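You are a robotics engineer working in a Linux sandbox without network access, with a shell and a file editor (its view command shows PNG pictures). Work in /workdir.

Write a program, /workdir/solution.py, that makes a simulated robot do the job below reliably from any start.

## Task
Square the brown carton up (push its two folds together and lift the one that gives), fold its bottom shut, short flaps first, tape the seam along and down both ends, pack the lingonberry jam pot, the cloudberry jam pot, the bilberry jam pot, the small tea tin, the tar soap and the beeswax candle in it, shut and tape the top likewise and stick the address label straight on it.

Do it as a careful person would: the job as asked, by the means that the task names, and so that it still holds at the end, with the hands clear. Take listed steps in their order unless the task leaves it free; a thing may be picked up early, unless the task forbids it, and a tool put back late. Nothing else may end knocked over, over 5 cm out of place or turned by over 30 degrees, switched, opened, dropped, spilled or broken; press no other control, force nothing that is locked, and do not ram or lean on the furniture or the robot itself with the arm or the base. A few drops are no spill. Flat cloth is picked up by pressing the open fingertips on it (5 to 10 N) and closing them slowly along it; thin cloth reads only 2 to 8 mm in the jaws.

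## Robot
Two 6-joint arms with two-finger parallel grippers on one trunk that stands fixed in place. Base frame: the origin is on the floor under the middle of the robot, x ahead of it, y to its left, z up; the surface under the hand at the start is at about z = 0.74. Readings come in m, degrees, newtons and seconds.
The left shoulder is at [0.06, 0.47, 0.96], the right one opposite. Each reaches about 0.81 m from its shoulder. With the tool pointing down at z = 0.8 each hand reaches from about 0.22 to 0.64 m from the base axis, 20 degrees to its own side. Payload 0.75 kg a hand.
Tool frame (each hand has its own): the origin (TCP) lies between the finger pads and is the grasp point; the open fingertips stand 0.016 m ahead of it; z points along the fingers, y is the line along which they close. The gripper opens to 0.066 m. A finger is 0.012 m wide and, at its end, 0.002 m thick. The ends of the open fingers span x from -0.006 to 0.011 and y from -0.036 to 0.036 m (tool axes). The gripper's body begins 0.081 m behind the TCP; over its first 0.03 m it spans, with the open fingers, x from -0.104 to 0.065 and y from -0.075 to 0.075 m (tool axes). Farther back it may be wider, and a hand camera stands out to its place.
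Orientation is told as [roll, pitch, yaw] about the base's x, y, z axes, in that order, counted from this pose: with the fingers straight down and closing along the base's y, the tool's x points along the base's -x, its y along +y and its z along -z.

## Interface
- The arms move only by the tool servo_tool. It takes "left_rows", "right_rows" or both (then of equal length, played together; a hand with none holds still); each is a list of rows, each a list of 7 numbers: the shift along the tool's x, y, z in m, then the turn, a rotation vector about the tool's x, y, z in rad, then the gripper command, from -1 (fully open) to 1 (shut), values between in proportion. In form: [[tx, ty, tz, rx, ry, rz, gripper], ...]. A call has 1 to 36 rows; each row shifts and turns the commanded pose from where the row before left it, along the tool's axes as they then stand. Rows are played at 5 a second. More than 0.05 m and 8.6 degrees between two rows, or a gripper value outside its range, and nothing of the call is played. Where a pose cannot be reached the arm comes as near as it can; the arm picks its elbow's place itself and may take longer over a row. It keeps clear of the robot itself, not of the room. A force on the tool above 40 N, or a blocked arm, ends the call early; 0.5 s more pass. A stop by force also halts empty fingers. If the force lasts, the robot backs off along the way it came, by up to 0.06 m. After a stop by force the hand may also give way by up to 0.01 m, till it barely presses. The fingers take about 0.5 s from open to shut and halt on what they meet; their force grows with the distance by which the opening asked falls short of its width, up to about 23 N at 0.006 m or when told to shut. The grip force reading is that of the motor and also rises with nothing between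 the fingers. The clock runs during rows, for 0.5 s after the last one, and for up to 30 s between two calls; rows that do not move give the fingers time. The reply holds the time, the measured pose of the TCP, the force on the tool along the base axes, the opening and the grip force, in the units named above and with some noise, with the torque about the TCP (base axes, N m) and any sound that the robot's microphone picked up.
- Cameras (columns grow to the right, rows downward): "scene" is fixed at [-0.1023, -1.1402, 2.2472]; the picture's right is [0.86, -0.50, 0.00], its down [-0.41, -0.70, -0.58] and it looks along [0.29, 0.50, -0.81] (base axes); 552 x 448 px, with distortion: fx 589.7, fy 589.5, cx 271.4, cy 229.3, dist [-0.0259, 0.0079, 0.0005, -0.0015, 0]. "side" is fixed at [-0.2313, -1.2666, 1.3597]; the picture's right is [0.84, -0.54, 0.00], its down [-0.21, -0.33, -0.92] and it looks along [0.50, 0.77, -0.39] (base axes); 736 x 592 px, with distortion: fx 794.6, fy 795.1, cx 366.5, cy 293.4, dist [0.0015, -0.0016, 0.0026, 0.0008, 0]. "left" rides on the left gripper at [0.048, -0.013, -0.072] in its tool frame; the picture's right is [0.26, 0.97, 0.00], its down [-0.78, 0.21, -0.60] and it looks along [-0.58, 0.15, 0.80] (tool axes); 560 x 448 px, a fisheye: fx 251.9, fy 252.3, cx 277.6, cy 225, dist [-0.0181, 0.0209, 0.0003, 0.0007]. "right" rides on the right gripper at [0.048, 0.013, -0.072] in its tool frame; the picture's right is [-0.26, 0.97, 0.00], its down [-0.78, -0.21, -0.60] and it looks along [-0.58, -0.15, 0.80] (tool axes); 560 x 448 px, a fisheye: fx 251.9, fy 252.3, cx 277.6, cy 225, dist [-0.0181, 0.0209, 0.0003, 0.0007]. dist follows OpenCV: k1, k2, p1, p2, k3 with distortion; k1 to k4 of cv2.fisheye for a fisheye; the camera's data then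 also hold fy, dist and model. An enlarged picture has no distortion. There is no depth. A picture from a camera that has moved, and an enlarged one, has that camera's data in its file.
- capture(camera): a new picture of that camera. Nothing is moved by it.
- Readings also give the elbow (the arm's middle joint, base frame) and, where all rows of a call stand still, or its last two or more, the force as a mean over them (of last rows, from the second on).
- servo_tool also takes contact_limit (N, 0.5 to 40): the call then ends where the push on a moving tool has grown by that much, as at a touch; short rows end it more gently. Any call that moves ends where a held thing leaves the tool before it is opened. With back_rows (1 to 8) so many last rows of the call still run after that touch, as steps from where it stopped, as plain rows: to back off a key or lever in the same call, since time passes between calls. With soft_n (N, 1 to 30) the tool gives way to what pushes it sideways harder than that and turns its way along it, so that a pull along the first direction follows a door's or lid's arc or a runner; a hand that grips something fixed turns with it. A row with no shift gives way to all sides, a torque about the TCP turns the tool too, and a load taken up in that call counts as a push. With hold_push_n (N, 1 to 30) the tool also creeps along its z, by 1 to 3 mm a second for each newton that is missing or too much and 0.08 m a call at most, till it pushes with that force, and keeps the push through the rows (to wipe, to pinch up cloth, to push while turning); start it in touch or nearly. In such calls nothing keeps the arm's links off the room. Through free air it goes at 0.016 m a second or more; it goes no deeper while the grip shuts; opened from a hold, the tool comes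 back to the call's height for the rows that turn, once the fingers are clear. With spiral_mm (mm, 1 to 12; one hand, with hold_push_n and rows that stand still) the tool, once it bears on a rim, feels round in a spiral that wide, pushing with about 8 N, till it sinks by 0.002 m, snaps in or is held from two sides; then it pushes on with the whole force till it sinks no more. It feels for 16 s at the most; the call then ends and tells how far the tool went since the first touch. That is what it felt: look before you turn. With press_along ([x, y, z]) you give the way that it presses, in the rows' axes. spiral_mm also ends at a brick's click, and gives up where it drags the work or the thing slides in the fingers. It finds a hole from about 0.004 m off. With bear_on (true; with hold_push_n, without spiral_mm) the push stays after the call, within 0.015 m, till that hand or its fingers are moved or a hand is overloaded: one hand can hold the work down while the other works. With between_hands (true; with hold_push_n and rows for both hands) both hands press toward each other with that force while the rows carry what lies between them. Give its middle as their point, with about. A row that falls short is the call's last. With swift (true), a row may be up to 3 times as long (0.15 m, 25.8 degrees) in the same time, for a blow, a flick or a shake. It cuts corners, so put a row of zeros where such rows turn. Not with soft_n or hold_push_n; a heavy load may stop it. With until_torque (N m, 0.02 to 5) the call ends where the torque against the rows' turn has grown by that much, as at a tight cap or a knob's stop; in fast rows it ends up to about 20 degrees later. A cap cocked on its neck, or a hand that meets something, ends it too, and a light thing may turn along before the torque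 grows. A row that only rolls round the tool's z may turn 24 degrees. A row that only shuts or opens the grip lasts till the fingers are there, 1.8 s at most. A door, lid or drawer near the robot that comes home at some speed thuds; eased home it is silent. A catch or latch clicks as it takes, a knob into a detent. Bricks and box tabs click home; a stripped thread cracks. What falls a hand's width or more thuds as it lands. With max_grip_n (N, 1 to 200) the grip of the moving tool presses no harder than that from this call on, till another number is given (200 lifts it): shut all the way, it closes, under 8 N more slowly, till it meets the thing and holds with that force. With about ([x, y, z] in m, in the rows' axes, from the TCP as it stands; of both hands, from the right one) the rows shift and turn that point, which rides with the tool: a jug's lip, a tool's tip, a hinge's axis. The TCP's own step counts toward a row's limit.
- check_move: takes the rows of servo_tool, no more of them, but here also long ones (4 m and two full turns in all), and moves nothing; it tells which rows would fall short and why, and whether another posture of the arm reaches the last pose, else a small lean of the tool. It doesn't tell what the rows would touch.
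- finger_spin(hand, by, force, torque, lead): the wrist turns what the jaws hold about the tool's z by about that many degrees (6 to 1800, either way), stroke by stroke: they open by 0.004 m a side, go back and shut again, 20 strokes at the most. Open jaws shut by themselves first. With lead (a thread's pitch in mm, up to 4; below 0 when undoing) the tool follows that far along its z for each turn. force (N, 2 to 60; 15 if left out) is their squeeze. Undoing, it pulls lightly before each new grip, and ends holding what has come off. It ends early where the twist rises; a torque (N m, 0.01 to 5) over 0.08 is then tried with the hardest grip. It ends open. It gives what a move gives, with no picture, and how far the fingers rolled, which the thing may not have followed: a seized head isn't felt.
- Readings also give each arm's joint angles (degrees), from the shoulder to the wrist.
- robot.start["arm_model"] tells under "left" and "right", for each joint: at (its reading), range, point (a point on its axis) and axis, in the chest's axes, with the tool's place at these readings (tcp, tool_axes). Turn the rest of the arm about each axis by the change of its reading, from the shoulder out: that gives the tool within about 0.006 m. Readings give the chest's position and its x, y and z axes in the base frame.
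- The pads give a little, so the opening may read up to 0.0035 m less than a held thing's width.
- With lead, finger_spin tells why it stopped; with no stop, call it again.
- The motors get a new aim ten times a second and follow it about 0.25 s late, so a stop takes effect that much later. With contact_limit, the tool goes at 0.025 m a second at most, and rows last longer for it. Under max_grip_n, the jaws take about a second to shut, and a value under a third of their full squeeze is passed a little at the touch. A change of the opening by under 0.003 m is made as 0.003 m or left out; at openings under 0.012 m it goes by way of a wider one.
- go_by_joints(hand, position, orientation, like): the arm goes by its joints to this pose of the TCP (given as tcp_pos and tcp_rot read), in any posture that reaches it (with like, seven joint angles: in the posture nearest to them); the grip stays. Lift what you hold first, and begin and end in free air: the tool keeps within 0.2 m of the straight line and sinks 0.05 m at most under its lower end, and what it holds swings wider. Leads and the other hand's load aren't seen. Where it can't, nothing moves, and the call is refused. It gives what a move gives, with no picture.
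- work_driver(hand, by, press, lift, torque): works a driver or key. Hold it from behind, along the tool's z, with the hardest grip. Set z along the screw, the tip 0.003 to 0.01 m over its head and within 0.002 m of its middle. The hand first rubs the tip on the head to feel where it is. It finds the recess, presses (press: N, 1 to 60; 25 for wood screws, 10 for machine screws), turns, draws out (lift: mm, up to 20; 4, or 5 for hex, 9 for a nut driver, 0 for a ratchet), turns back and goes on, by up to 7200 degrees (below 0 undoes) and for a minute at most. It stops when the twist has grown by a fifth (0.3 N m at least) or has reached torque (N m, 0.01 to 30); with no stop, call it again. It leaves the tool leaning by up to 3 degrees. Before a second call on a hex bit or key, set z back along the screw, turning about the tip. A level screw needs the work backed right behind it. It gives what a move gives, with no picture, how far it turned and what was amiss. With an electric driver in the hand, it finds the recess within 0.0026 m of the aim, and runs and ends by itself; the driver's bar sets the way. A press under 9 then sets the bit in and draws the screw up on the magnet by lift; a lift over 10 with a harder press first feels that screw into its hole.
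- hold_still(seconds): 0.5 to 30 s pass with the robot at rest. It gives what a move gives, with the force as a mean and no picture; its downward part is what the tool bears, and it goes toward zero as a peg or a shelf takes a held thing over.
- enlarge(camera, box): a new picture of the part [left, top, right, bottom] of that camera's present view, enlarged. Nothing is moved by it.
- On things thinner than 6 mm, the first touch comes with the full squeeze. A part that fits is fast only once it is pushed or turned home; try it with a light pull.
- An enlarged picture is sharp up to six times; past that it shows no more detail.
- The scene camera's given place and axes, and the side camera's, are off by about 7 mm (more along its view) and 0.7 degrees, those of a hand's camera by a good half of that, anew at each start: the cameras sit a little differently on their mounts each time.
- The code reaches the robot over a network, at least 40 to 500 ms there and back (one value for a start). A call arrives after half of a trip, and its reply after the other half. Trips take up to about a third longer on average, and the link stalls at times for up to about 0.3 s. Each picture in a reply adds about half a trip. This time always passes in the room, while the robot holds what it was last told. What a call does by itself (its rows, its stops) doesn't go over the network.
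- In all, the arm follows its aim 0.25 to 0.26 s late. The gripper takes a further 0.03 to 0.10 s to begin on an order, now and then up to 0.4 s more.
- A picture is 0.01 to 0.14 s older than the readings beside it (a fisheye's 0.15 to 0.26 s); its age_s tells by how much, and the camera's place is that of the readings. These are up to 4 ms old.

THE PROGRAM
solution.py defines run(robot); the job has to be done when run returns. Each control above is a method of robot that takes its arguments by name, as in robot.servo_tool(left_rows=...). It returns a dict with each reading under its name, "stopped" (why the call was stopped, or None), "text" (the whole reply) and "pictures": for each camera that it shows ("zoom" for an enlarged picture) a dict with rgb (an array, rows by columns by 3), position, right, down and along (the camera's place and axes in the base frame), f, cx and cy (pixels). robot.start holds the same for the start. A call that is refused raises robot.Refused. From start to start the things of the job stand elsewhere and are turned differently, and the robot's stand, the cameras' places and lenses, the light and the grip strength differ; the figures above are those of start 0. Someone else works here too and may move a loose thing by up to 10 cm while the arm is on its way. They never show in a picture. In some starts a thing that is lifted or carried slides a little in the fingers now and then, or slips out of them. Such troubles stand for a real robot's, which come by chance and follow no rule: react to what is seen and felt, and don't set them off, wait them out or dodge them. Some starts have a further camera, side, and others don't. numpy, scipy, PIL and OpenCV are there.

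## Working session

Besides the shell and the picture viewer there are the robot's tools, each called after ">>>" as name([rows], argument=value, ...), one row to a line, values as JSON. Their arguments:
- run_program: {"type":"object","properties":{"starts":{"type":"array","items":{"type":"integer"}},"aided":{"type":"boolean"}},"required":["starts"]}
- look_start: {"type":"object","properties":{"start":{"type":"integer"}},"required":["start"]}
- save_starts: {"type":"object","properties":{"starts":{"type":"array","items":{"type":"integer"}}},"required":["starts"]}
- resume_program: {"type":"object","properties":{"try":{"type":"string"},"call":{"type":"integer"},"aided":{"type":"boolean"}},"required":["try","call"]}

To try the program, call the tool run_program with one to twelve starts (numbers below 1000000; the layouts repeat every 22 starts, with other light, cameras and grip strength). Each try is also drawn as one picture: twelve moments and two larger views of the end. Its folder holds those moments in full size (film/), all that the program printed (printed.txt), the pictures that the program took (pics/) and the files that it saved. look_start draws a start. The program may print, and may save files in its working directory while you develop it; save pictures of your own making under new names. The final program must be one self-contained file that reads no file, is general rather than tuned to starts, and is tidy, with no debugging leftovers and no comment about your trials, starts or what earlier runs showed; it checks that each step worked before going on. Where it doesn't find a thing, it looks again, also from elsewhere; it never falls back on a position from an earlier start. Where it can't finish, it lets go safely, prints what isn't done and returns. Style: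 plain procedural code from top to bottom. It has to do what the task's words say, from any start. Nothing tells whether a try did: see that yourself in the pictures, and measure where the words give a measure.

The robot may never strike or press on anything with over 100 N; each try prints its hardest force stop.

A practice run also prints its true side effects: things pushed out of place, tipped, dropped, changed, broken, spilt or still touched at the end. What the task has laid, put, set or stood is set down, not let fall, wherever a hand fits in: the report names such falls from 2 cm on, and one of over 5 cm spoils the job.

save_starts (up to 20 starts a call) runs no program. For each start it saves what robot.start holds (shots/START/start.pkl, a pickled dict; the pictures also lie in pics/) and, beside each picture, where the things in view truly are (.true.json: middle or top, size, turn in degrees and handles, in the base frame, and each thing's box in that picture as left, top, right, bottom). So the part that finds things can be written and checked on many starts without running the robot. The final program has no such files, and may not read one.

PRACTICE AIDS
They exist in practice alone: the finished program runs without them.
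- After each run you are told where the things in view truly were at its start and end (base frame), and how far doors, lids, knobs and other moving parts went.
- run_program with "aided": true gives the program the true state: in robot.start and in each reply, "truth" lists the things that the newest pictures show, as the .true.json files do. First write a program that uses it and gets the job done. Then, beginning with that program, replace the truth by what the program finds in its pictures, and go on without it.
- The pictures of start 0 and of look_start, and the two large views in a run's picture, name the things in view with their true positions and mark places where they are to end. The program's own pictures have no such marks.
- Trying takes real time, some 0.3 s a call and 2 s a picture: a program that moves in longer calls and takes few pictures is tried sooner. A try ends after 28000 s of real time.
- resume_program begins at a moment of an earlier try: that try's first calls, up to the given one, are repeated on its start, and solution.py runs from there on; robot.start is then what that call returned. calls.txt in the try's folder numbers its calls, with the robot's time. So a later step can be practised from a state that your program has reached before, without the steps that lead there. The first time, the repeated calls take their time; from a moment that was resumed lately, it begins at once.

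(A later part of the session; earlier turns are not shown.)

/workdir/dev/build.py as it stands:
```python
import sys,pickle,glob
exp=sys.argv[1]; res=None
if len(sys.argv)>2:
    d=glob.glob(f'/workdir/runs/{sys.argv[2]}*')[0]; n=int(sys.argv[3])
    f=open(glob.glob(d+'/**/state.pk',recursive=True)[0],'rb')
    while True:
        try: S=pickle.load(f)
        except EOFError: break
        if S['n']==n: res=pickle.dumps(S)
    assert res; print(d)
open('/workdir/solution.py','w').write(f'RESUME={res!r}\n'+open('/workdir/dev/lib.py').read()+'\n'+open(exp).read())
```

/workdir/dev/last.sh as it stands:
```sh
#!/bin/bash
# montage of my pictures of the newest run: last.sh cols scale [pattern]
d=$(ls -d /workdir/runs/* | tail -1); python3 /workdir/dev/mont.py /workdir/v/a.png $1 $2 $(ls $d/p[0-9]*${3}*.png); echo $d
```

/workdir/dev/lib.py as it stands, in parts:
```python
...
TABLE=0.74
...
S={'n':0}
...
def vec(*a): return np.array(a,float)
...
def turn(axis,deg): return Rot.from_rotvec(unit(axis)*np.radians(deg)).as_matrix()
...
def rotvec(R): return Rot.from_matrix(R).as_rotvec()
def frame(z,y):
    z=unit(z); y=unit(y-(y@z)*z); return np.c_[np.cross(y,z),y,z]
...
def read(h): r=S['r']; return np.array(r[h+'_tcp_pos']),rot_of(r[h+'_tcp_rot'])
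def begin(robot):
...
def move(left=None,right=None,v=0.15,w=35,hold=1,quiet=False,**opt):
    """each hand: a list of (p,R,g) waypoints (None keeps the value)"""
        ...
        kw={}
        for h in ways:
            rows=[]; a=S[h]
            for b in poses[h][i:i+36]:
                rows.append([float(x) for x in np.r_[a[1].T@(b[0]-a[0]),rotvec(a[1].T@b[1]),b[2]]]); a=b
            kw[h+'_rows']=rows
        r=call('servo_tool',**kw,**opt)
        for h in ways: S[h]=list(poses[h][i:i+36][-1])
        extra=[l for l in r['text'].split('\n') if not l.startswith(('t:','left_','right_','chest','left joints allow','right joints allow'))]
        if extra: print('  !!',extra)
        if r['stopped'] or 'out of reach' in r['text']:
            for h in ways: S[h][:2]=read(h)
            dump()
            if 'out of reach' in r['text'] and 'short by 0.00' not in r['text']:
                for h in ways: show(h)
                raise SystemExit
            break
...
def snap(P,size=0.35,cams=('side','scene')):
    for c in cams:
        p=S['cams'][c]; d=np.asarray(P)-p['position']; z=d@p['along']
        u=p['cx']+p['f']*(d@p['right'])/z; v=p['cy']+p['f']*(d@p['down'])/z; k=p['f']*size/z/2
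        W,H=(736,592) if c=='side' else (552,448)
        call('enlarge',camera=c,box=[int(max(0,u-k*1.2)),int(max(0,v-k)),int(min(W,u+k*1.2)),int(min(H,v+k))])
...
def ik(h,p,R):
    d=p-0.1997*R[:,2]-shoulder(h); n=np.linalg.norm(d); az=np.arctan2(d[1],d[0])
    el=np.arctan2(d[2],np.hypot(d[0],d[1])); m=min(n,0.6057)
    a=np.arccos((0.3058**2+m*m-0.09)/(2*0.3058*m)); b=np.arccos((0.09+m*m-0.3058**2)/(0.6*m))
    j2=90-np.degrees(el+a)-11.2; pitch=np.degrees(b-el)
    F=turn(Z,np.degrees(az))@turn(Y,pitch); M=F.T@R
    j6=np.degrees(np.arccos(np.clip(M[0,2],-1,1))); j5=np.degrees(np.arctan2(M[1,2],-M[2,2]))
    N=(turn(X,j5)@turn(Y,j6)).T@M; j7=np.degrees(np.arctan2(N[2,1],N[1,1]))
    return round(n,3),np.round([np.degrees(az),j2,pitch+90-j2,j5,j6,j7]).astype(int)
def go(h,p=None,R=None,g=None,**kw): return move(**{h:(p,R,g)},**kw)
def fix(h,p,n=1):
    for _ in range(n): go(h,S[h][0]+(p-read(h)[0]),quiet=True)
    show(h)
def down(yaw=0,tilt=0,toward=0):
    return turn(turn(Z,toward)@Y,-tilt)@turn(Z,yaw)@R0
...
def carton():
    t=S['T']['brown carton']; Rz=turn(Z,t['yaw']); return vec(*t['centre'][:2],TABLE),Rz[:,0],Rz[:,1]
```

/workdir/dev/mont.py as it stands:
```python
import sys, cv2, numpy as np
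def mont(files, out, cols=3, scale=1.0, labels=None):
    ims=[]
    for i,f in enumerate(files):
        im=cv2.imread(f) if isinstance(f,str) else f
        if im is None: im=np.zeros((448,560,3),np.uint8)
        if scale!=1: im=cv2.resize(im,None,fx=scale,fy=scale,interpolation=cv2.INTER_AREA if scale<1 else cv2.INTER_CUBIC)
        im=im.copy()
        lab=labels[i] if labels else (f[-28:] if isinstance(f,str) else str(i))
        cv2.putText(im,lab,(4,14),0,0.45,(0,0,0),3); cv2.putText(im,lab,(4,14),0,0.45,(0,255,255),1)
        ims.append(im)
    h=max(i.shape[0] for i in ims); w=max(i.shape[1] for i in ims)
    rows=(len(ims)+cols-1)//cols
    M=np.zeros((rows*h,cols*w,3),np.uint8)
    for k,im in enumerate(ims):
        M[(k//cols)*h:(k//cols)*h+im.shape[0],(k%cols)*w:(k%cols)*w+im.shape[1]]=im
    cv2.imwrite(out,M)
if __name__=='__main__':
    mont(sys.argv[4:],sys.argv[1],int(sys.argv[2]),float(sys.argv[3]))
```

>>> resume_program(try="018_start11", call=81, aided=true)

```text
start 11: the program ran to its end; ended at 149 s after 11 calls; force stops 1, the hardest at 45 N; side effects: none; picture: runs/019_start11/film.png
truly, at the start (base frame, m): brown carton middle [0.463, -0.125, 0.742], turned -96.0 degrees; lingonberry jam pot middle [0.582, 0.04, 0.771], turned -177.0 degrees; brown carton inside top [0.422, -0.121, 0.818], turned -96.0 degrees; cloudberry jam pot middle [0.36, 0.078, 0.771], turned 178.0 degrees; bilberry jam pot middle [0.352, 0.171, 0.771], turned 70.0 degrees; small tea tin middle [0.45, 0.185, 0.774], turned -1.0 degrees; tar soap middle [0.494, 0.282, 0.753], turned -86.0 degrees; beeswax candle middle [0.452, 0.042, 0.769], turned -46.0 degrees; address label middle [0.625, 0.159, 0.815], turned -93.0 degrees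; brown carton left bottom flap middle [0.384, -0.087, 0.748], turned to 0.0 degrees (shut 90.0, open 0.0); brown carton front bottom flap middle [0.378, -0.117, 0.742], turned to 0.0 degrees (shut 90.0, open 0.0); brown carton left wall middle [0.466, -0.095, 0.748], turned to 2.0 degrees (shut 90.0, open 0.0); brown carton back bottom flap middle [0.363, -0.266, 0.751], turned to 0.0 degrees (shut 90.0, open 0.0); brown carton right bottom flap middle [0.364, -0.296, 0.744], turned to -0.0 degrees (shut 90.0, open 0.0); brown carton back wall middle [0.449, -0.274, 0.751], turned to 178.0 degrees (shut 90.0, open 0.0); brown carton right wall middle [0.446, -0.304, 0.744], turned to 2.0 degrees (shut 90.0, open 0.0)
truly, at the end (base frame, m): brown carton middle [0.416, -0.158, 0.742], turned -93.0 degrees; lingonberry jam pot middle [0.592, 0.039, 0.771], turned 179.0 degrees; brown carton inside top [0.374, -0.156, 0.818], turned -93.0 degrees; cloudberry jam pot middle [0.418, 0.371, 0.771], turned 176.0 degrees; bilberry jam pot middle [0.352, 0.171, 0.771], turned 70.0 degrees; small tea tin middle [0.45, 0.185, 0.774], turned -1.0 degrees; tar soap middle [0.494, 0.282, 0.753], turned -86.0 degrees; beeswax candle middle [0.331, 0.297, 0.769], turned -47.0 degrees; address label middle [0.625, 0.159, 0.815], turned -93.0 degrees; brown carton back wall middle [0.412, -0.241, 0.87], turned to 123.7 degrees (shut 90.0, open 0.0); brown carton right wall middle [0.409, -0.306, 0.805], turned to 56.3 degrees (shut 90.0, open 0.0); brown carton left wall middle [0.419, -0.093, 0.807], turned to 56.3 degrees (shut 90.0, open 0.0); brown carton left bottom flap middle [0.337, -0.09, 0.807], turned to 1.1 degrees (shut 90.0, open 0.0); brown carton back bottom flap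 middle [0.326, -0.237, 0.87], turned to 0.1 degrees (shut 90.0, open 0.0); brown carton right bottom flap middle [0.327, -0.302, 0.805], turned to -0.0 degrees (shut 90.0, open 0.0); brown carton back top flap middle [0.498, -0.245, 0.87], turned to 0.1 degrees (shut 90.0, open 0.0)
truly, parts that move: brown carton left bottom flap turns from 90 (shut) to 0 (open) degrees: 0 at the start, 0 to 1.1 on the way, 1.1 at the end; brown carton front bottom flap turns from 90 (shut) to 0 (open) degrees: 0 at the start, 0 to 0.9 on the way, 0.9 at the end; brown carton left wall turns from 90 (shut) to 0 (open) degrees: 2 at the start, 2 to 134.5 on the way, 56.3 at the end; brown carton back bottom flap turns from 90 (shut) to 0 (open) degrees: 0 at the start, 0 to 0.1 on the way, 0.1 at the end; brown carton right bottom flap turns from 90 (shut) to 0 (open) degrees: -0 at the start, -0 to -0 on the way, -0 at the end; brown carton back wall turns from 90 (shut) to 0 (open) degrees: 178 at the start, 45.5 to 178 on the way, 123.7 at the end; brown carton right wall turns from 90 (shut) to 0 (open) degrees: 2 at the start, 2 to 134.5 on the way, 56.3 at the end; brown carton left top flap turns from 90 (shut) to 0 (open) degrees: 0.1 at the start, 0.1 to 0.1 on the way, 0.1 at the end
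, 0.371, 0.771], 'size': [0.048, 0.048, 0.063], 'yaw': 176.0, 'tilt': 0, 'foot_top_z': [0.74, 0.803]}, 'bilberry jam pot': {'name': 'bilberry jam pot', 'centre': [0.352, 0.171, 0.771], 'size': [0.048, 0.048, 0.063], 'yaw': 70.0, 'tilt': 0, 'foot_top_z': [0.74, 0.803]}, 'small tea tin': {'name': 'small tea tin', 'centre': [0.45, 0.185, 0.774], 'size': [0.05, 0.05, 0.068], 'yaw': -1.0, 'tilt': 0, 'foot_top_z': [0.74, 0.808]}, 'tar soap': {'name': 'tar soap', 'centre': [0.494, 0.282, 0.753], 'size': [0.066, 0.044, 0.026], 'yaw': -86.0, 'tilt': 0, 'foot_top_z': [0.74, 0.766]}, 'beeswax candle': {'name': 'beeswax candle', 'centre': [0.331, 0.297, 0.769], 'size': [0.042, 0.042, 0.058], 'yaw': -47.0, 'tilt': 0, 'foot_top_z': [0.74, 0.798]}, 'address label': {'name': 'address label', 'centre': [0.625, 0.159, 0.815], 'size': [0.076, 0.114, 0.0], 'yaw': -93.0, 'tilt': 0, 'foot_top_z': [0.814, 0.816]}, 'back wall': {'name': 'brown carton back wall', 'centre': [0.412, -0.241, 0.87], 'moves': 'turns', 'axis': [-1.0, 0.05, 0.0], 'pivot': [0.407, -0.346, 0.868], 'now': 123.7, 'shut_open': [90.0, 0.0]}, 'right wall': {'name': 'brown carton right wall', 'centre': [0.409, -0.306, 0.805], 'moves': 'turns', 'axis': [-1.0, 0.05, 0.0], 'pivot': [0.411, -0.263, 0.743], 'now': 56.3, 'shut_open': [90.0, 0.0]}, 'left wall': {'name': 'brown carton left wall', 'centre': [0.419, -0.093, 0.807], 'moves': 'turns', 'axis': [-1.0, 0.05, 0.0], 'pivot': [0.417, -0.136, 0.869], 'now': 56.3, 'shut_open': [90.0, 0.0]}, 'left bottom flap': {'name': 'brown carton left bottom flap', 'centre': [0.337, -0.09, 0.807], 'handles': [[0.306, -0.102, 0.826]], 'moves': 'turns', 'axis': [-0.03, -0.55, 0.83], 'pivot': [0.375, -0.091, 0.807], 'now': 1.1, 'shut_open': [90.0, 0.0]}, 'back bottom flap': {'name': 'brown carton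 back bottom flap', 'centre': [0.326, -0.237, 0.87], 'handles': [[0.294, -0.27, 0.87]], 'moves': 'turns', 'axis': [-0.05, -1.0, 0.0], 'pivot': [0.364, -0.239, 0.87], 'now': 0.1, 'shut_open': [90.0, 0.0]}, 'right bottom flap': {'name': 'brown carton right bottom flap', 'centre': [0.327, -0.302, 0.805], 'handles': [[0.297, -0.288, 0.785]], 'moves': 'turns', 'axis': [0.03, 0.55, -0.83], 'pivot': [0.365, -0.304, 0.805], 'now': -0.0, 'shut_open': [90.0, 0.0]}, 'back top flap': {'name': 'brown carton back top flap', 'centre': [0.498, -0.245, 0.87], 'handles': [[0.528, -0.247, 0.87]], 'moves': 'turns', 'axis': [0.05, 1.0, 0.0], 'pivot': [0.46, -0.243, 0.87], 'now': 0.1, 'shut_open': [90.0, 0.0]}}
```

```bash
cd /workdir; dev/last.sh 3 0.7; head -c 2500 $(ls -d runs/* | tail -1)/printed.txt
```

```text
/workdir/runs/019_start11
{'name': 'brown carton', 'centre': [0.443, -0.217, 0.742], 'size': [0.21, 0.096, 0.004], 'yaw': -94.0, 'tilt': 0, 'foot_top_z': [0.74, 0.743]}
(np.float64(0.505), array([ -53,   54,   78, -154,   25,   40])) (np.float64(0.545), array([ -41,   48,   63,  -68,   64, -119]))
(np.float64(0.272), array([ -6,  32, 138, 114,  66, -50])) (np.float64(0.415), array([  2,  26, 105,  56,  85,  86]))
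  !! ['stops so far: 1, the hardest at 45 N']
[82] l p [ 0.446 -0.085  0.81 ] e [  2   4 -12] [0.9 0.9 0.7] F [-6 11  5] gap 0.0657 j [ 52  54  81 154  26 -41]
[82] r p [ 0.427 -0.354  0.824] e [ 2 -2  2] [ 0.5 -0.2 -0.6] F [-2 -2  5] gap 0.066 j [ -9  32 138 112  67 -50]
  !! ['stops so far: 1, the hardest at 45 N']
[83] l p [ 0.475 -0.084  0.804] e [ 34  29 -19] [1.9 1.  4. ] F [-7 22  5] gap 0.0657 j [ 50  56  75 155  22 -40]
[83] r p [ 0.437 -0.349  0.824] e [ 10 -22   0] [ 0.2 -1.1 -3.5] F [  1 -13   0] gap 0.0657 j [ -6  32 138 118  66 -52]
135.7 {'right': 91.3, 'left': 91.4, 'left bottom': 0.0, 'right bottom': -0.0, 'right top': -0.1, 'left top': 0.1, 'back': 88.7} [0.465, -0.224, 0.742] -98.0 0
  !! ['stops so far: 1, the hardest at 45 N']
[85] l p [ 0.4   -0.06   0.886] e [  8   2 -25] [1.9 1.7 1.1] F [ 8 -9 -8] gap 0.0657 j [ 56  36  97 173  22 -54]
[85] r p [ 0.394 -0.281  0.908] e [ 2 -3 -3] [ 0.6  0.4 -0.3] F [ 7 -2 -7] gap 0.066 j [  6  10 144 116  58 -36]
138.7 {'left bottom': 0.0, 'left': 134.4, 'right': 134.4, 'back bottom': 0.0, 'right bottom': -0.0, 'back': 45.6, 'right top': -0.1} [0.433, -0.214, 0.791] -103.0 28
  !! ['stops so far: 1, the hardest at 45 N']
[87] l p [ 0.405 -0.062  0.902] e [ -1   0 -11] [1.  0.3 0.1] F [-13  11   2] gap 0.0657 j [ 42  51  59  67  64 122]
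[87] r p [ 0.406 -0.28   0.917] e [ 0 -2  3] [ 0.7 -1.4  0. ] F [-8 -2  7] gap 0.0654 j [  4  26 105  58  84  85]
143.2 {'back': 109.4, 'back bottom': 0.1, 'back top': 0.1, 'left': 70.6, 'left bottom': 1.1, 'right': 70.6, 'right bottom': -0.0} [0.415, -0.22, 0.742] -95.0 0
  !! ['stops so far: 1, the hardest at 45 N']
[89] l p [ 0.406 -0.064  0.864] e [ 0 -2 -5] [ 0.6  0.1 -0.1] F [-1  0  4] gap 0.0657 j [ 42  55  59  69  62 117]
[89] r p [ 0.408 -0.279  0.873] e [ 2 -1  3] [ 0.3 -0.9  0.2] F [ 1 -1  4] gap 0.066 j [  4  32 105  58  81  81]
145.2 {'back': 139.6, 'left': 40.4, 'back bottom': 0.1, 'right': 40.4, 'back top': 0.1, 'left bottom': 1.1, 'right bottom': -0.0} [0.416, -0.158, 0.742] -93.0 0
  !! ['stops so far: 1, the hardest at 45 N']
[91] l p [0.406 0.009 0.907] e [  0  -3 -
```

View /workdir/v/a.png

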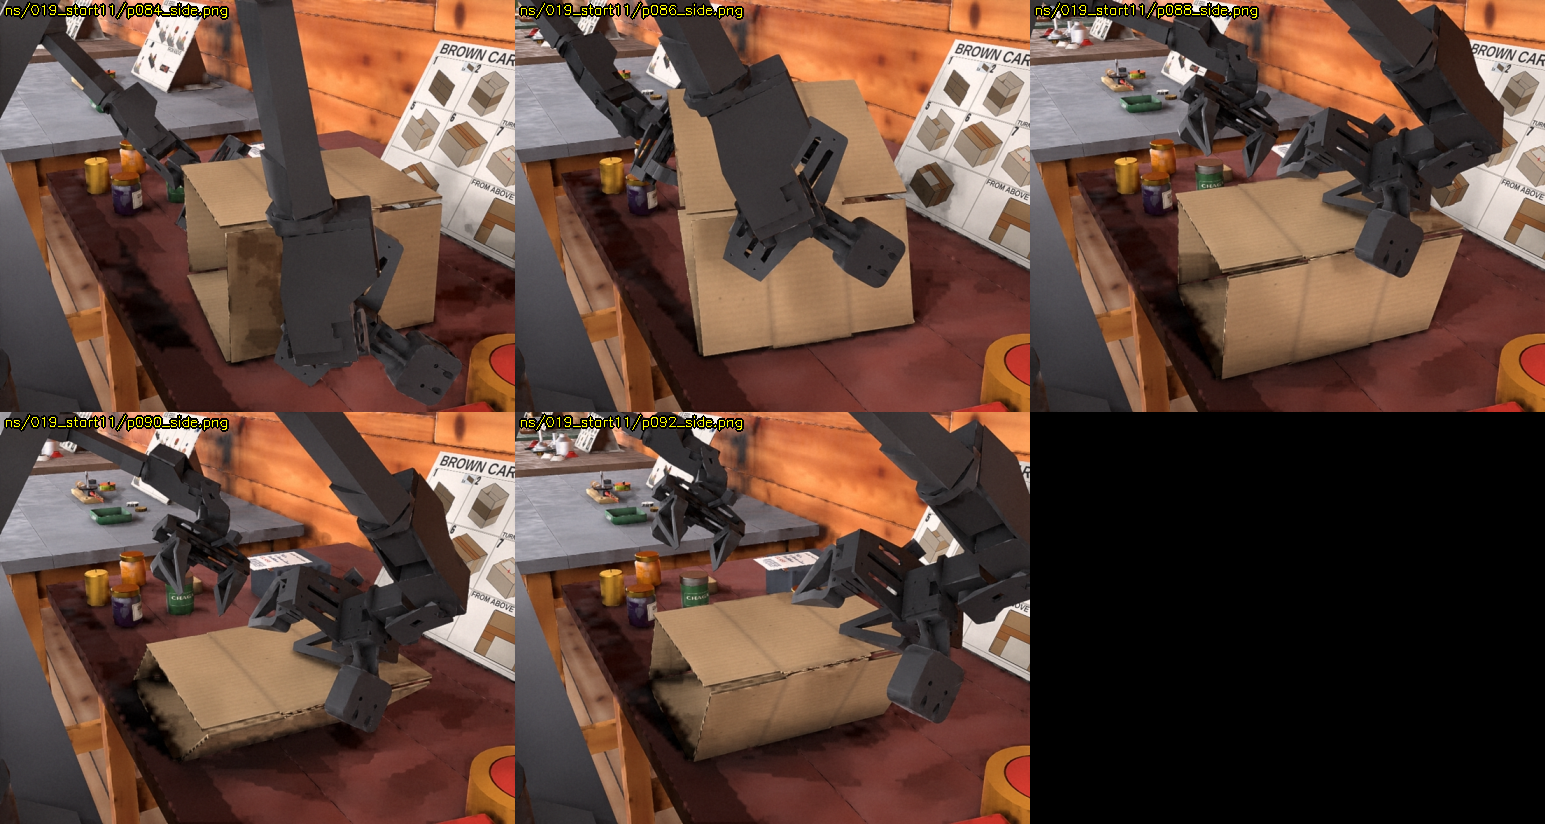

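```bash
cd /workdir; cp dev/e.py dev/e_tip2.py
python3 - <<'EOF'
s=open('dev/lib.py').read()
s=s.replace("'left joints allow','right joints allow'))]","'left joints allow','right joints allow','stops so far'))]")
s+='''
def ang(P=(0.42,-0.19,0.85),size=0.5,cams=('side',)):
    snap(vec(*P),size,cams); T=S['T']; b=T.get('brown carton',{})
    print('  @%d t%.0f'%(S['n'],S['r']['t']),' '.join(''.join(w[0] for w in k.split()[:2]).replace('bw','K').replace('lw','L').replace('rw','R')+'=%.0f'%t['now'] for k,t in sorted(T.items()) if 'now' in t),b.get('centre'),b.get('yaw'),b.get('tilt'))
'''
s=s.replace("def ang(P","def ang(P").replace("return round(n,3),np.round(","return float(round(n,3)),np.round(")
open('dev/lib.py','w').write(s)
EOF
cat > dev/e.py <<'EOF'
def run(robot):
    begin(robot)
    O,ex,ey=carton()
    K=O+0.155*Z+0.008*ex
    R=frame(ey,Z)
    p=K-0.043*ey
    Rd=frame(-Z,X); q=vec(0.40+0.075,-0.17,TABLE+0.166)
    for RR in (R,frame(ey,-Z)): print(ik('right',p-0.11*ey,RR),ik('right',p,RR))
    print(ik('right',q,Rd))
    p0=S['right'][0]
    move(right=[(p0+0.06*Z,),(p-0.11*ey+0.07*Z+0.1*ex,down(0,45,0)@turn(Z,-90)),(p-0.11*ey,R)],v=0.12); fix('right',p-0.11*ey); ang()
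    e=S['right'][0]-(p-0.11*ey)
    go('right',p+e,v=0.08); ang()
    go('right',g=1.,hold=5); ang()
    move(right=[(p+0.05*Z,)],v=0.06); ang()
    move(right=[(q+0.06*Z,Rd)],v=0.08,w=25); ang()
    go('right',q,v=0.04); ang()
    go('right',g=-0.2,hold=4); go('right',q+0.12*Z); ang()
EOF
python3 dev/build.py dev/e.py 018 81
```

```text
/workdir/runs/018_start11
```

>>> resume_program(try="018_start11", call=81, aided=true)

```text
start 11: the program ran to its end; ended at 153 s after 16 calls; force stops 0; side effects: parcel back bottom is still touched; picture: runs/020_start11/film.png
truly, at the start (base frame, m): brown carton middle [0.463, -0.125, 0.742], turned -96.0 degrees; lingonberry jam pot middle [0.582, 0.04, 0.771], turned -177.0 degrees; brown carton inside top [0.422, -0.121, 0.818], turned -96.0 degrees; cloudberry jam pot middle [0.36, 0.078, 0.771], turned 178.0 degrees; bilberry jam pot middle [0.352, 0.171, 0.771], turned 70.0 degrees; small tea tin middle [0.45, 0.185, 0.774], turned -1.0 degrees; tar soap middle [0.494, 0.282, 0.753], turned -86.0 degrees; beeswax candle middle [0.452, 0.042, 0.769], turned -46.0 degrees; address label middle [0.625, 0.159, 0.815], turned -93.0 degrees; brown carton left bottom flap middle [0.384, -0.087, 0.748], turned to 0.0 degrees (shut 90.0, open 0.0); brown carton front bottom flap middle [0.378, -0.117, 0.742], turned to 0.0 degrees (shut 90.0, open 0.0); brown carton left wall middle [0.466, -0.095, 0.748], turned to 2.0 degrees (shut 90.0, open 0.0); brown carton back bottom flap middle [0.363, -0.266, 0.751], turned to 0.0 degrees (shut 90.0, open 0.0); brown carton right bottom flap middle [0.364, -0.296, 0.744], turned to -0.0 degrees (shut 90.0, open 0.0); brown carton back wall middle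 [0.449, -0.274, 0.751], turned to 178.0 degrees (shut 90.0, open 0.0); brown carton right wall middle [0.446, -0.304, 0.744], turned to 2.0 degrees (shut 90.0, open 0.0)
truly, at the end (base frame, m): brown carton middle [0.505, -0.211, 0.762], turned -115.0 degrees; lingonberry jam pot middle [0.592, 0.039, 0.771], turned 179.0 degrees; brown carton inside top [0.481, -0.2, 0.846], turned -115.0 degrees; cloudberry jam pot middle [0.418, 0.371, 0.771], turned 176.0 degrees; bilberry jam pot middle [0.352, 0.171, 0.771], turned 70.0 degrees; small tea tin middle [0.45, 0.185, 0.774], turned -1.0 degrees; tar soap middle [0.494, 0.282, 0.753], turned -86.0 degrees; beeswax candle middle [0.331, 0.297, 0.769], turned -47.0 degrees; address label middle [0.625, 0.159, 0.815], turned -93.0 degrees; brown carton back bottom flap middle [0.456, -0.19, 0.932], turned to -3.0 degrees (shut 90.0, open 0.0); brown carton back wall middle [0.532, -0.225, 0.913], turned to 90.8 degrees (shut 90.0, open 0.0); brown carton left bottom flap middle [0.49, -0.087, 0.854], turned to 0.0 degrees (shut 90.0, open 0.0); brown carton left wall middle [0.564, -0.121, 0.837], turned to 89.2 degrees (shut 90.0, open 0.0); brown carton front bottom flap middle [0.428, -0.175, 0.78], turned to 1.0 degrees (shut 90.0, open 0.0); brown carton right bottom flap middle [0.4, -0.281, 0.854], turned to -0.0 degrees (shut 90.0, open 0.0); brown carton back top flap middle [0.609, -0.261, 0.896], turned to -1.0 degrees (shut 90.0, open 0.0)
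truly, parts that move: brown carton left bottom flap turns from 90 (shut) to 0 (open) degrees: 0 at the start, 0 to 0 on the way, 0 at the end; brown carton front bottom flap turns from 90 (shut) to 0 (open) degrees: 0 at the start, 0 to 1.2 on the way, 1 at the end; brown carton left wall turns from 90 (shut) to 0 (open) degrees: 2 at the start, 2 to 135 on the way, 89.2 at the end; brown carton back bottom flap turns from 90 (shut) to 0 (open) degrees: 0 at the start, -7.9 to 0.3 on the way, -3 at the end; brown carton right bottom flap turns from 90 (shut) to 0 (open) degrees: -0 at the start, -0 to -0 on the way, -0 at the end; brown carton back wall turns from 90 (shut) to 0 (open) degrees: 178 at the start, 45 to 178 on the way, 90.8 at the end; brown carton right wall turns from 90 (shut) to 0 (open) degrees: 2 at the start, 2 to 92.3 on the way, 89.2 at the end; brown carton right top flap turns from 90 (shut) to 0 (open) degrees: -0.1 at the start, -0.1 to -0.1 on the way, -0.1 at the end
(0.279, array([  84,   31,  136,  -92,   89, -103])) (0.304, array([  62,   32,  131, -113,   83, -105]))
(0.279, array([ 84,  31, 136, -92,  89,  77])) (0.304, array([  62,   32,  131, -113,   83,   75]))
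(0.532, array([ 36,  35,  68,   0,  77, 126]))
[83] r p [ 0.292 -0.214  0.898] e [2 0 3] [ 1.  -1.  -0.3] F [0 2 4] gap 0.066 j [  83   31  136  -93   90 -102]
[84] r p [ 0.291 -0.214  0.894] e [3 1 2] [ 0.5 -0.9 -0. ] F [0 0 3] gap 0.066 j [  83   32  136  -93   90 -102]
  @85 t137 bb=0 K=93 fb=1 lb=0 lt=0 L=87 rb=-0 R=87 [0.443, -0.217, 0.742] -94.0 0
[86] r p [ 0.396 -0.224  0.894] e [-1 -2  2] [ 0.4 -0.8 -0. ] F [-3 -5  5] gap 0.066 j [  62   33  132 -113   85 -104]
  @87 t140 bb=0 bt=0 K=93 fb=1 lb=0 L=87 rb=-0 R=87 [0.452, -0.217, 0.742] -94.0 0
[88] r p [ 0.397 -0.223  0.893] e [-1 -1  1] [ 0.1 -0.8  0.1] F [-3 -4  4] gap 0.0025 j [  62   33  131 -113   84 -104]
  @89 t142 bb=0 bt=0 K=93 fb=1 lb=0 L=87 rb=-0 R=87 [0.456, -0.215, 0.746] -94.0 2
[90] r p [ 0.397 -0.221  0.94 ] e [-2  1 -6] [-0.4 -0.4  0.3] F [ 3  6 -9] gap 0.0025 j [  62   23  132 -112   81 -113]
  @91 t144 bb=0 bt=0 K=93 lb=0 L=87 rb=-0 R=87 [0.456, -0.214, 0.792] -94.0 1
  !! ['right hand out of reach, approached as far as the arm can: row 10 (row 10: joint 6 at its end (1 is at the shoulder); short by 0.005 m and 5.0 degrees)']
[92] r p [ 0.436 -0.202  0.954] e [0 0 0] [0. 0. 0.] F [ 0 -1 -1] gap 0.0047 j [  51    9  114  -62   44 -173]
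  @93 t146 bb=-8 bt=0 K=90 lb=0 L=90 rb=-0 R=90 [0.411, -0.201, 0.793] -97.0 29
[94] r p [ 0.469 -0.158  0.92 ] e [-6 13 14] [-0.5 -1.1  3. ] F [-8 -4 14] gap 0.0034 j [  51   20  104  -67   41 -171]
  @95 t149 bb=-1 bt=-3 K=45 fb=1 lb=0 lt=6 L=135 [0.449, -0.269, 0.805] -93.0 34
[96] r p [ 0.47  -0.157  0.921] e [-5 13 15] [-0.8 -1.3  2.9] F [ 0 -1  0] gap 0.0394 j [  51   20  104  -67   41 -170]
  !! ['right hand out of reach, approached as far as the arm can: row 2 (row 2: joint 6 at its end (1 is at the shoulder); short by 0.032 m and 1.0 degrees)']
[97] r p [ 0.469 -0.165  0.922] e [0 0 0] [0. 0. 0.] F [ 4  3 -6] gap 0.0394 j [  50   20  104  -63   42 -175]
```

```bash
cd /workdir; dev/last.sh 4 0.6
```

```text
/workdir/runs/020_start11
```

View /workdir/v/a.png

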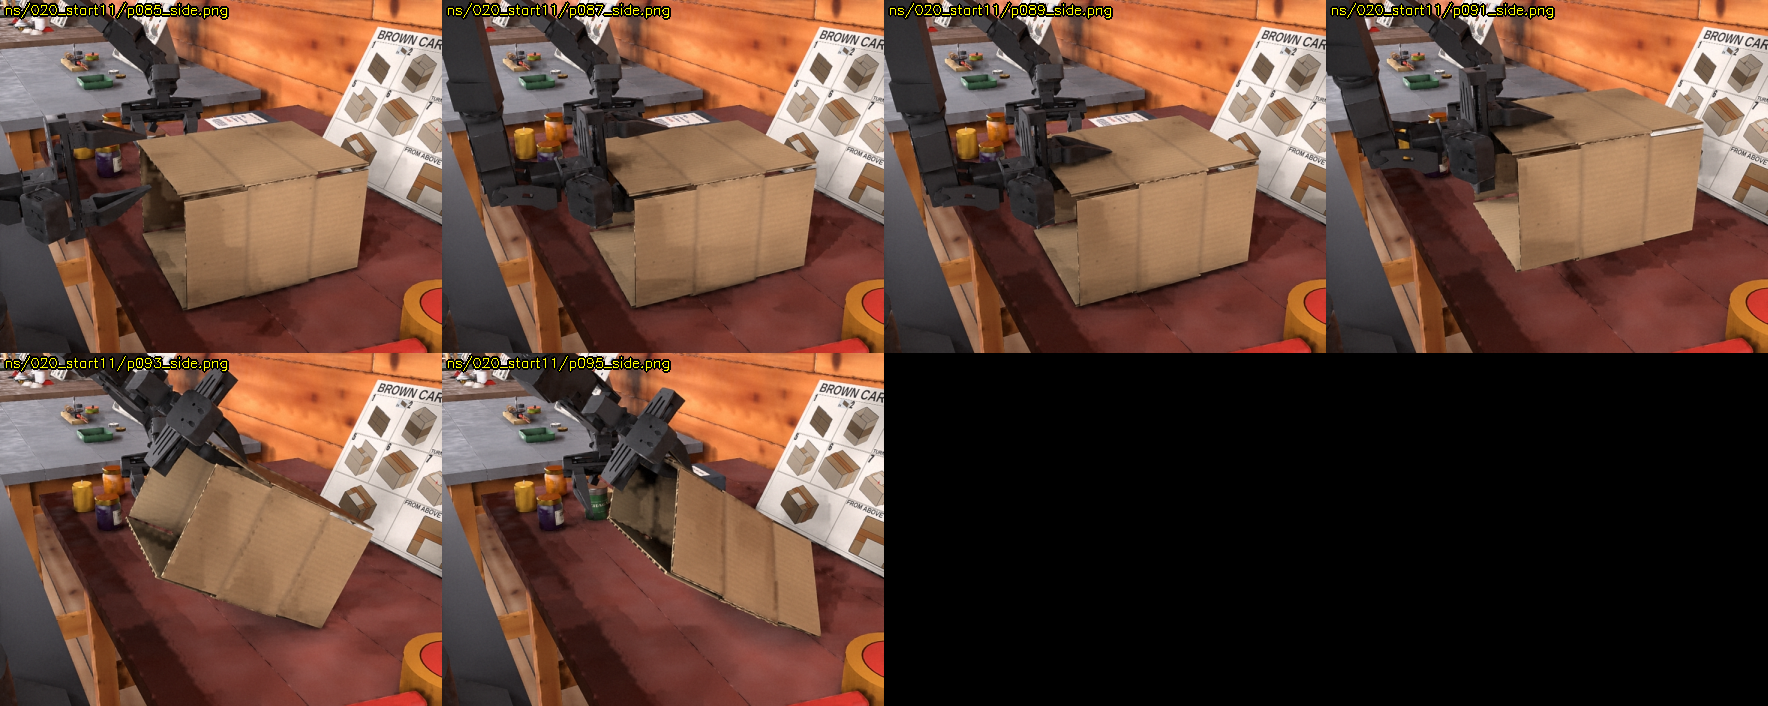

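```bash
cd /workdir; python3 - <<'EOF'
s=open('dev/lib.py').read()
s+='''
def joints_near(h,p,R,q):
    n,j=ik(h,p,R); j=j.astype(float); best=None
    for c in (j[3:],np.array([j[3]+180,-j[4],j[5]+180])):
        c=c.copy(); c[[0,2]]=q[[3,5]]+(c[[0,2]]-q[[3,5]]+180)%360-180
        if best is None or np.abs(c-q[3:]).sum()<np.abs(best-q[3:]).sum(): best=c
    return n,np.r_[j[:3],best]
def joints_now(h):
    q=np.delete(np.array(S['r'][h+'_joint angles'],float),2)
    return q*(vec(-1,1,1,-1,1,-1) if h=='left' else 1)
def track(h,ways,q=None,start=None,verbose=True):
    q=joints_now(h) if q is None else q; a=start or S[h][:2]; out=[]; Q=[]; N=[]
    for w in ways:
        w=tuple(w)+(None,); b=[a[0] if w[0] is None else w[0],a[1] if w[1] is None else w[1]]; rv=rotvec(a[1].T@b[1])
        for k in range(1,13):
            n,q=joints_near(h,a[0]+(b[0]-a[0])*k/12,a[1]@Rot.from_rotvec(rv*k/12).as_matrix(),q); Q.append(q); N.append(n)
        a=b
    Q=np.array(Q)
    if verbose: print('   track',h,'reach %.3f..%.3f'%(min(N),max(N)),'min',Q.min(0).astype(int),'max',Q.max(0).astype(int),'end',q.astype(int),'|j6|min',int(np.abs(Q[:,4]).min()))
    return q,a
'''
open('dev/lib.py','w').write(s)
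EOF
cat > dev/e.py <<'EOF'
def run(robot):
    begin(robot)
    O,ex,ey=carton()
    K=O+0.155*Z+0.008*ex
    R=frame(ey,-Z)
    p=K-0.052*ey
    c=vec(0.40,-0.17,TABLE)
    Rd=frame(-Z,-X); q=c+vec(0.077,0,0.175)
    p0=S['right'][0]
    w=[(p0+0.06*Z,),(p-0.11*ey+0.07*Z+0.1*ex,down(0,45,0)@turn(Z,90)),(p-0.11*ey,R)]
    track('right',w+[(p,),(p+0.1*Z,),(q+0.08*Z,Rd),(q,)])
    move(right=w,v=0.12); fix('right',p-0.11*ey)
    e=S['right'][0]-(p-0.11*ey)
    go('right',p+e,v=0.08)
    go('right',g=1.,hold=5); ang()
    move(right=[(p+0.1*Z,),(q+0.08*Z,Rd)],v=0.08,w=25); ang()
    go('right',q-0.004*Z,v=0.04); ang()
    go('right',g=-0.2,hold=4); go('right',q+0.12*Z); ang()
    print(S['T']['brown carton'],[ (k,t['pivot'],t['axis']) for k,t in S['T'].items() if 'pivot' in t])
EOF
python3 dev/build.py dev/e.py 018 81
```

```text
/workdir/runs/018_start11
```

>>> resume_program(try="018_start11", call=81, aided=true)

```text
start 11: the program ran to its end; ended at 146 s after 11 calls; force stops 0; side effects: parcel back bottom is still touched; picture: runs/021_start11/film.png
truly, at the start (base frame, m): brown carton middle [0.463, -0.125, 0.742], turned -96.0 degrees; lingonberry jam pot middle [0.582, 0.04, 0.771], turned -177.0 degrees; brown carton inside top [0.422, -0.121, 0.818], turned -96.0 degrees; cloudberry jam pot middle [0.36, 0.078, 0.771], turned 178.0 degrees; bilberry jam pot middle [0.352, 0.171, 0.771], turned 70.0 degrees; small tea tin middle [0.45, 0.185, 0.774], turned -1.0 degrees; tar soap middle [0.494, 0.282, 0.753], turned -86.0 degrees; beeswax candle middle [0.452, 0.042, 0.769], turned -46.0 degrees; address label middle [0.625, 0.159, 0.815], turned -93.0 degrees; brown carton left bottom flap middle [0.384, -0.087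, 0.748], turned to 0.0 degrees (shut 90.0, open 0.0); brown carton front bottom flap middle [0.378, -0.117, 0.742], turned to 0.0 degrees (shut 90.0, open 0.0); brown carton left wall middle [0.466, -0.095, 0.748], turned to 2.0 degrees (shut 90.0, open 0.0); brown carton back bottom flap middle [0.363, -0.266, 0.751], turned to 0.0 degrees (shut 90.0, open 0.0); brown carton right bottom flap middle [0.364, -0.296, 0.744], turned to -0.0 degrees (shut 90.0, open 0.0); brown carton back wall middle [0.449, -0.274, 0.751], turned to 178.0 degrees (shut 90.0, open 0.0); brown carton right wall middle [0.446, -0.304, 0.744], turned to 2.0 degrees (shut 90.0, open 0.0)
truly, at the end (base frame, m): brown carton middle [0.476, -0.202, 0.751], turned -90.0 degrees; lingonberry jam pot middle [0.592, 0.039, 0.771], turned 179.0 degrees; brown carton inside top [0.441, -0.202, 0.831], turned -90.0 degrees; cloudberry jam pot middle [0.418, 0.371, 0.771], turned 176.0 degrees; bilberry jam pot middle [0.352, 0.171, 0.771], turned 70.0 degrees; small tea tin middle [0.45, 0.185, 0.774], turned -1.0 degrees; tar soap middle [0.494, 0.282, 0.753], turned -86.0 degrees; beeswax candle middle [0.331, 0.297, 0.769], turned -47.0 degrees; address label middle [0.625, 0.159, 0.815], turned -93.0 degrees; brown carton back bottom flap middle [0.408, -0.202, 0.924], turned to -18.2 degrees (shut 90.0, open 0.0); brown carton back wall middle [0.491, -0.202, 0.904], turned to 90.0 degrees (shut 90.0, open 0.0); brown carton right bottom flap middle [0.401, -0.309, 0.835], turned to -0.0 degrees (shut 90.0, open 0.0); brown carton left bottom flap middle [0.402, -0.095, 0.835], turned to 0.0 degrees (shut 90.0, open 0.0); brown carton right wall middle [0.483, -0.309, 0.827], turned to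 90.0 degrees (shut 90.0, open 0.0); brown carton left wall middle [0.484, -0.096, 0.827], turned to 90.0 degrees (shut 90.0, open 0.0); brown carton back top flap middle [0.577, -0.203, 0.895], turned to 0.0 degrees (shut 90.0, open 0.0)
truly, parts that move: brown carton left bottom flap turns from 90 (shut) to 0 (open) degrees: 0 at the start, 0 to 0 on the way, 0 at the end; brown carton front bottom flap turns from 90 (shut) to 0 (open) degrees: 0 at the start, 0 to 1.3 on the way, 1.3 at the end; brown carton left wall turns from 90 (shut) to 0 (open) degrees: 2 at the start, 2 to 92.4 on the way, 90 at the end; brown carton back bottom flap turns from 90 (shut) to 0 (open) degrees: 0 at the start, -38.3 to 0 on the way, -18.2 at the end; brown carton right bottom flap turns from 90 (shut) to 0 (open) degrees: -0 at the start, -0 to -0 on the way, -0 at the end; brown carton back wall turns from 90 (shut) to 0 (open) degrees: 178 at the start, 87.6 to 178 on the way, 90 at the end; brown carton right wall turns from 90 (shut) to 0 (open) degrees: 2 at the start, 2 to 92.4 on the way, 90 at the end; brown carton right top flap turns from 90 (shut) to 0 (open) degrees: -0.1 at the start, -0.1 to -0.1 on the way, -0.1 at the end
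   track right reach 0.226..0.565 min [  16  -28   54 -112   48 -414] max [ 85  35 147   0  93 -65] end [  36   35   67    0   79 -414] |j6|min 48
  !! ['right hand out of reach, approached as far as the arm can: row 31 (row 31: joint 6 at its end (1 is at the shoulder); short by 0.003 m and 7.0 degrees)']
[82] r p [ 0.272 -0.312  0.957] e [0 0 0] [0. 0. 0.] F [-1 -5 -1] gap 0.066 j [  67  -25  147  -55   55 -175]
[83] r p [ 0.279 -0.214  0.898] e [-2  0  3] [-0.6 -0.3 -0.1] F [-3 -6  3] gap 0.066 j [  74    3  135  -63   52 -156]
[84] r p [ 0.388 -0.22   0.897] e [-3  1  2] [-0.2  0.1 -0. ] F [-5 -6  2] gap 0.066 j [  54    9  126  -69   40 -167]
[85] r p [ 0.399 -0.216  0.915] e [ 9  5 20] [ 2.6 -2.5 -1.3] F [ 0 -3 11] gap 0.0034 j [  54    8  124  -70   41 -165]
  @86 t140 bb=-37 bt=0 K=91 fb=1 lb=0 L=89 rb=-0 R=89 [0.482, -0.212, 0.742] -90.0 1
  !! ['right hand out of reach, approached as far as the arm can: row 3 (row 3: joint 6 at its end (1 is at the shoulder); short by 0.009 m and 1.0 degrees)']
[87] r p [ 0.39  -0.221  0.925] e [0 0 0] [0. 0. 0.] F [ 3  1 -4] gap 0.0031 j [  54    5  124  -63   43 -174]
  @88 t142 bb=-38 bt=0 K=96 fb=1 lb=0 L=84 rb=-0 R=84 [0.465, -0.213, 0.749] -89.0 3
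  !! ['right hand out of reach, approached as far as the arm can: row 5 (row 5: joint 6 at its end (1 is at the shoulder); short by 0.009 m and 1.0 degrees)']
[89] r p [ 0.411 -0.2    0.928] e [0 0 0] [0. 0. 0.] F [-5 -5  3] gap 0.0028 j [  53    9  118  -64   43 -174]
  @90 t143 bb=-35 bt=0 K=88 fb=1 lb=0 L=92 rb=-0 R=92 [0.476, -0.208, 0.749] -88.0 5
[91] r p [ 0.411 -0.2    0.928] e [0 0 0] [ 0.2  0.  -0.1] F [-1 -2 -1] gap 0.0397 j [  53    9  118  -64   43 -174]
  !! ['right hand out of reach, approached as far as the arm can: row 1 (row 1: joint 6 at its end (1 is at the shoulder); short by 0.022 m and 0.0 degrees)']
[92] r p [ 0.412 -0.201  0.928] e [0 0 0] [0. 0. 0.] F [-2 -1  1] gap 0.0397 j [  54    9  118  -64   43 -175]
```

```bash
cd /workdir; dev/last.sh 4 0.6
```

```text
/workdir/runs/021_start11
```

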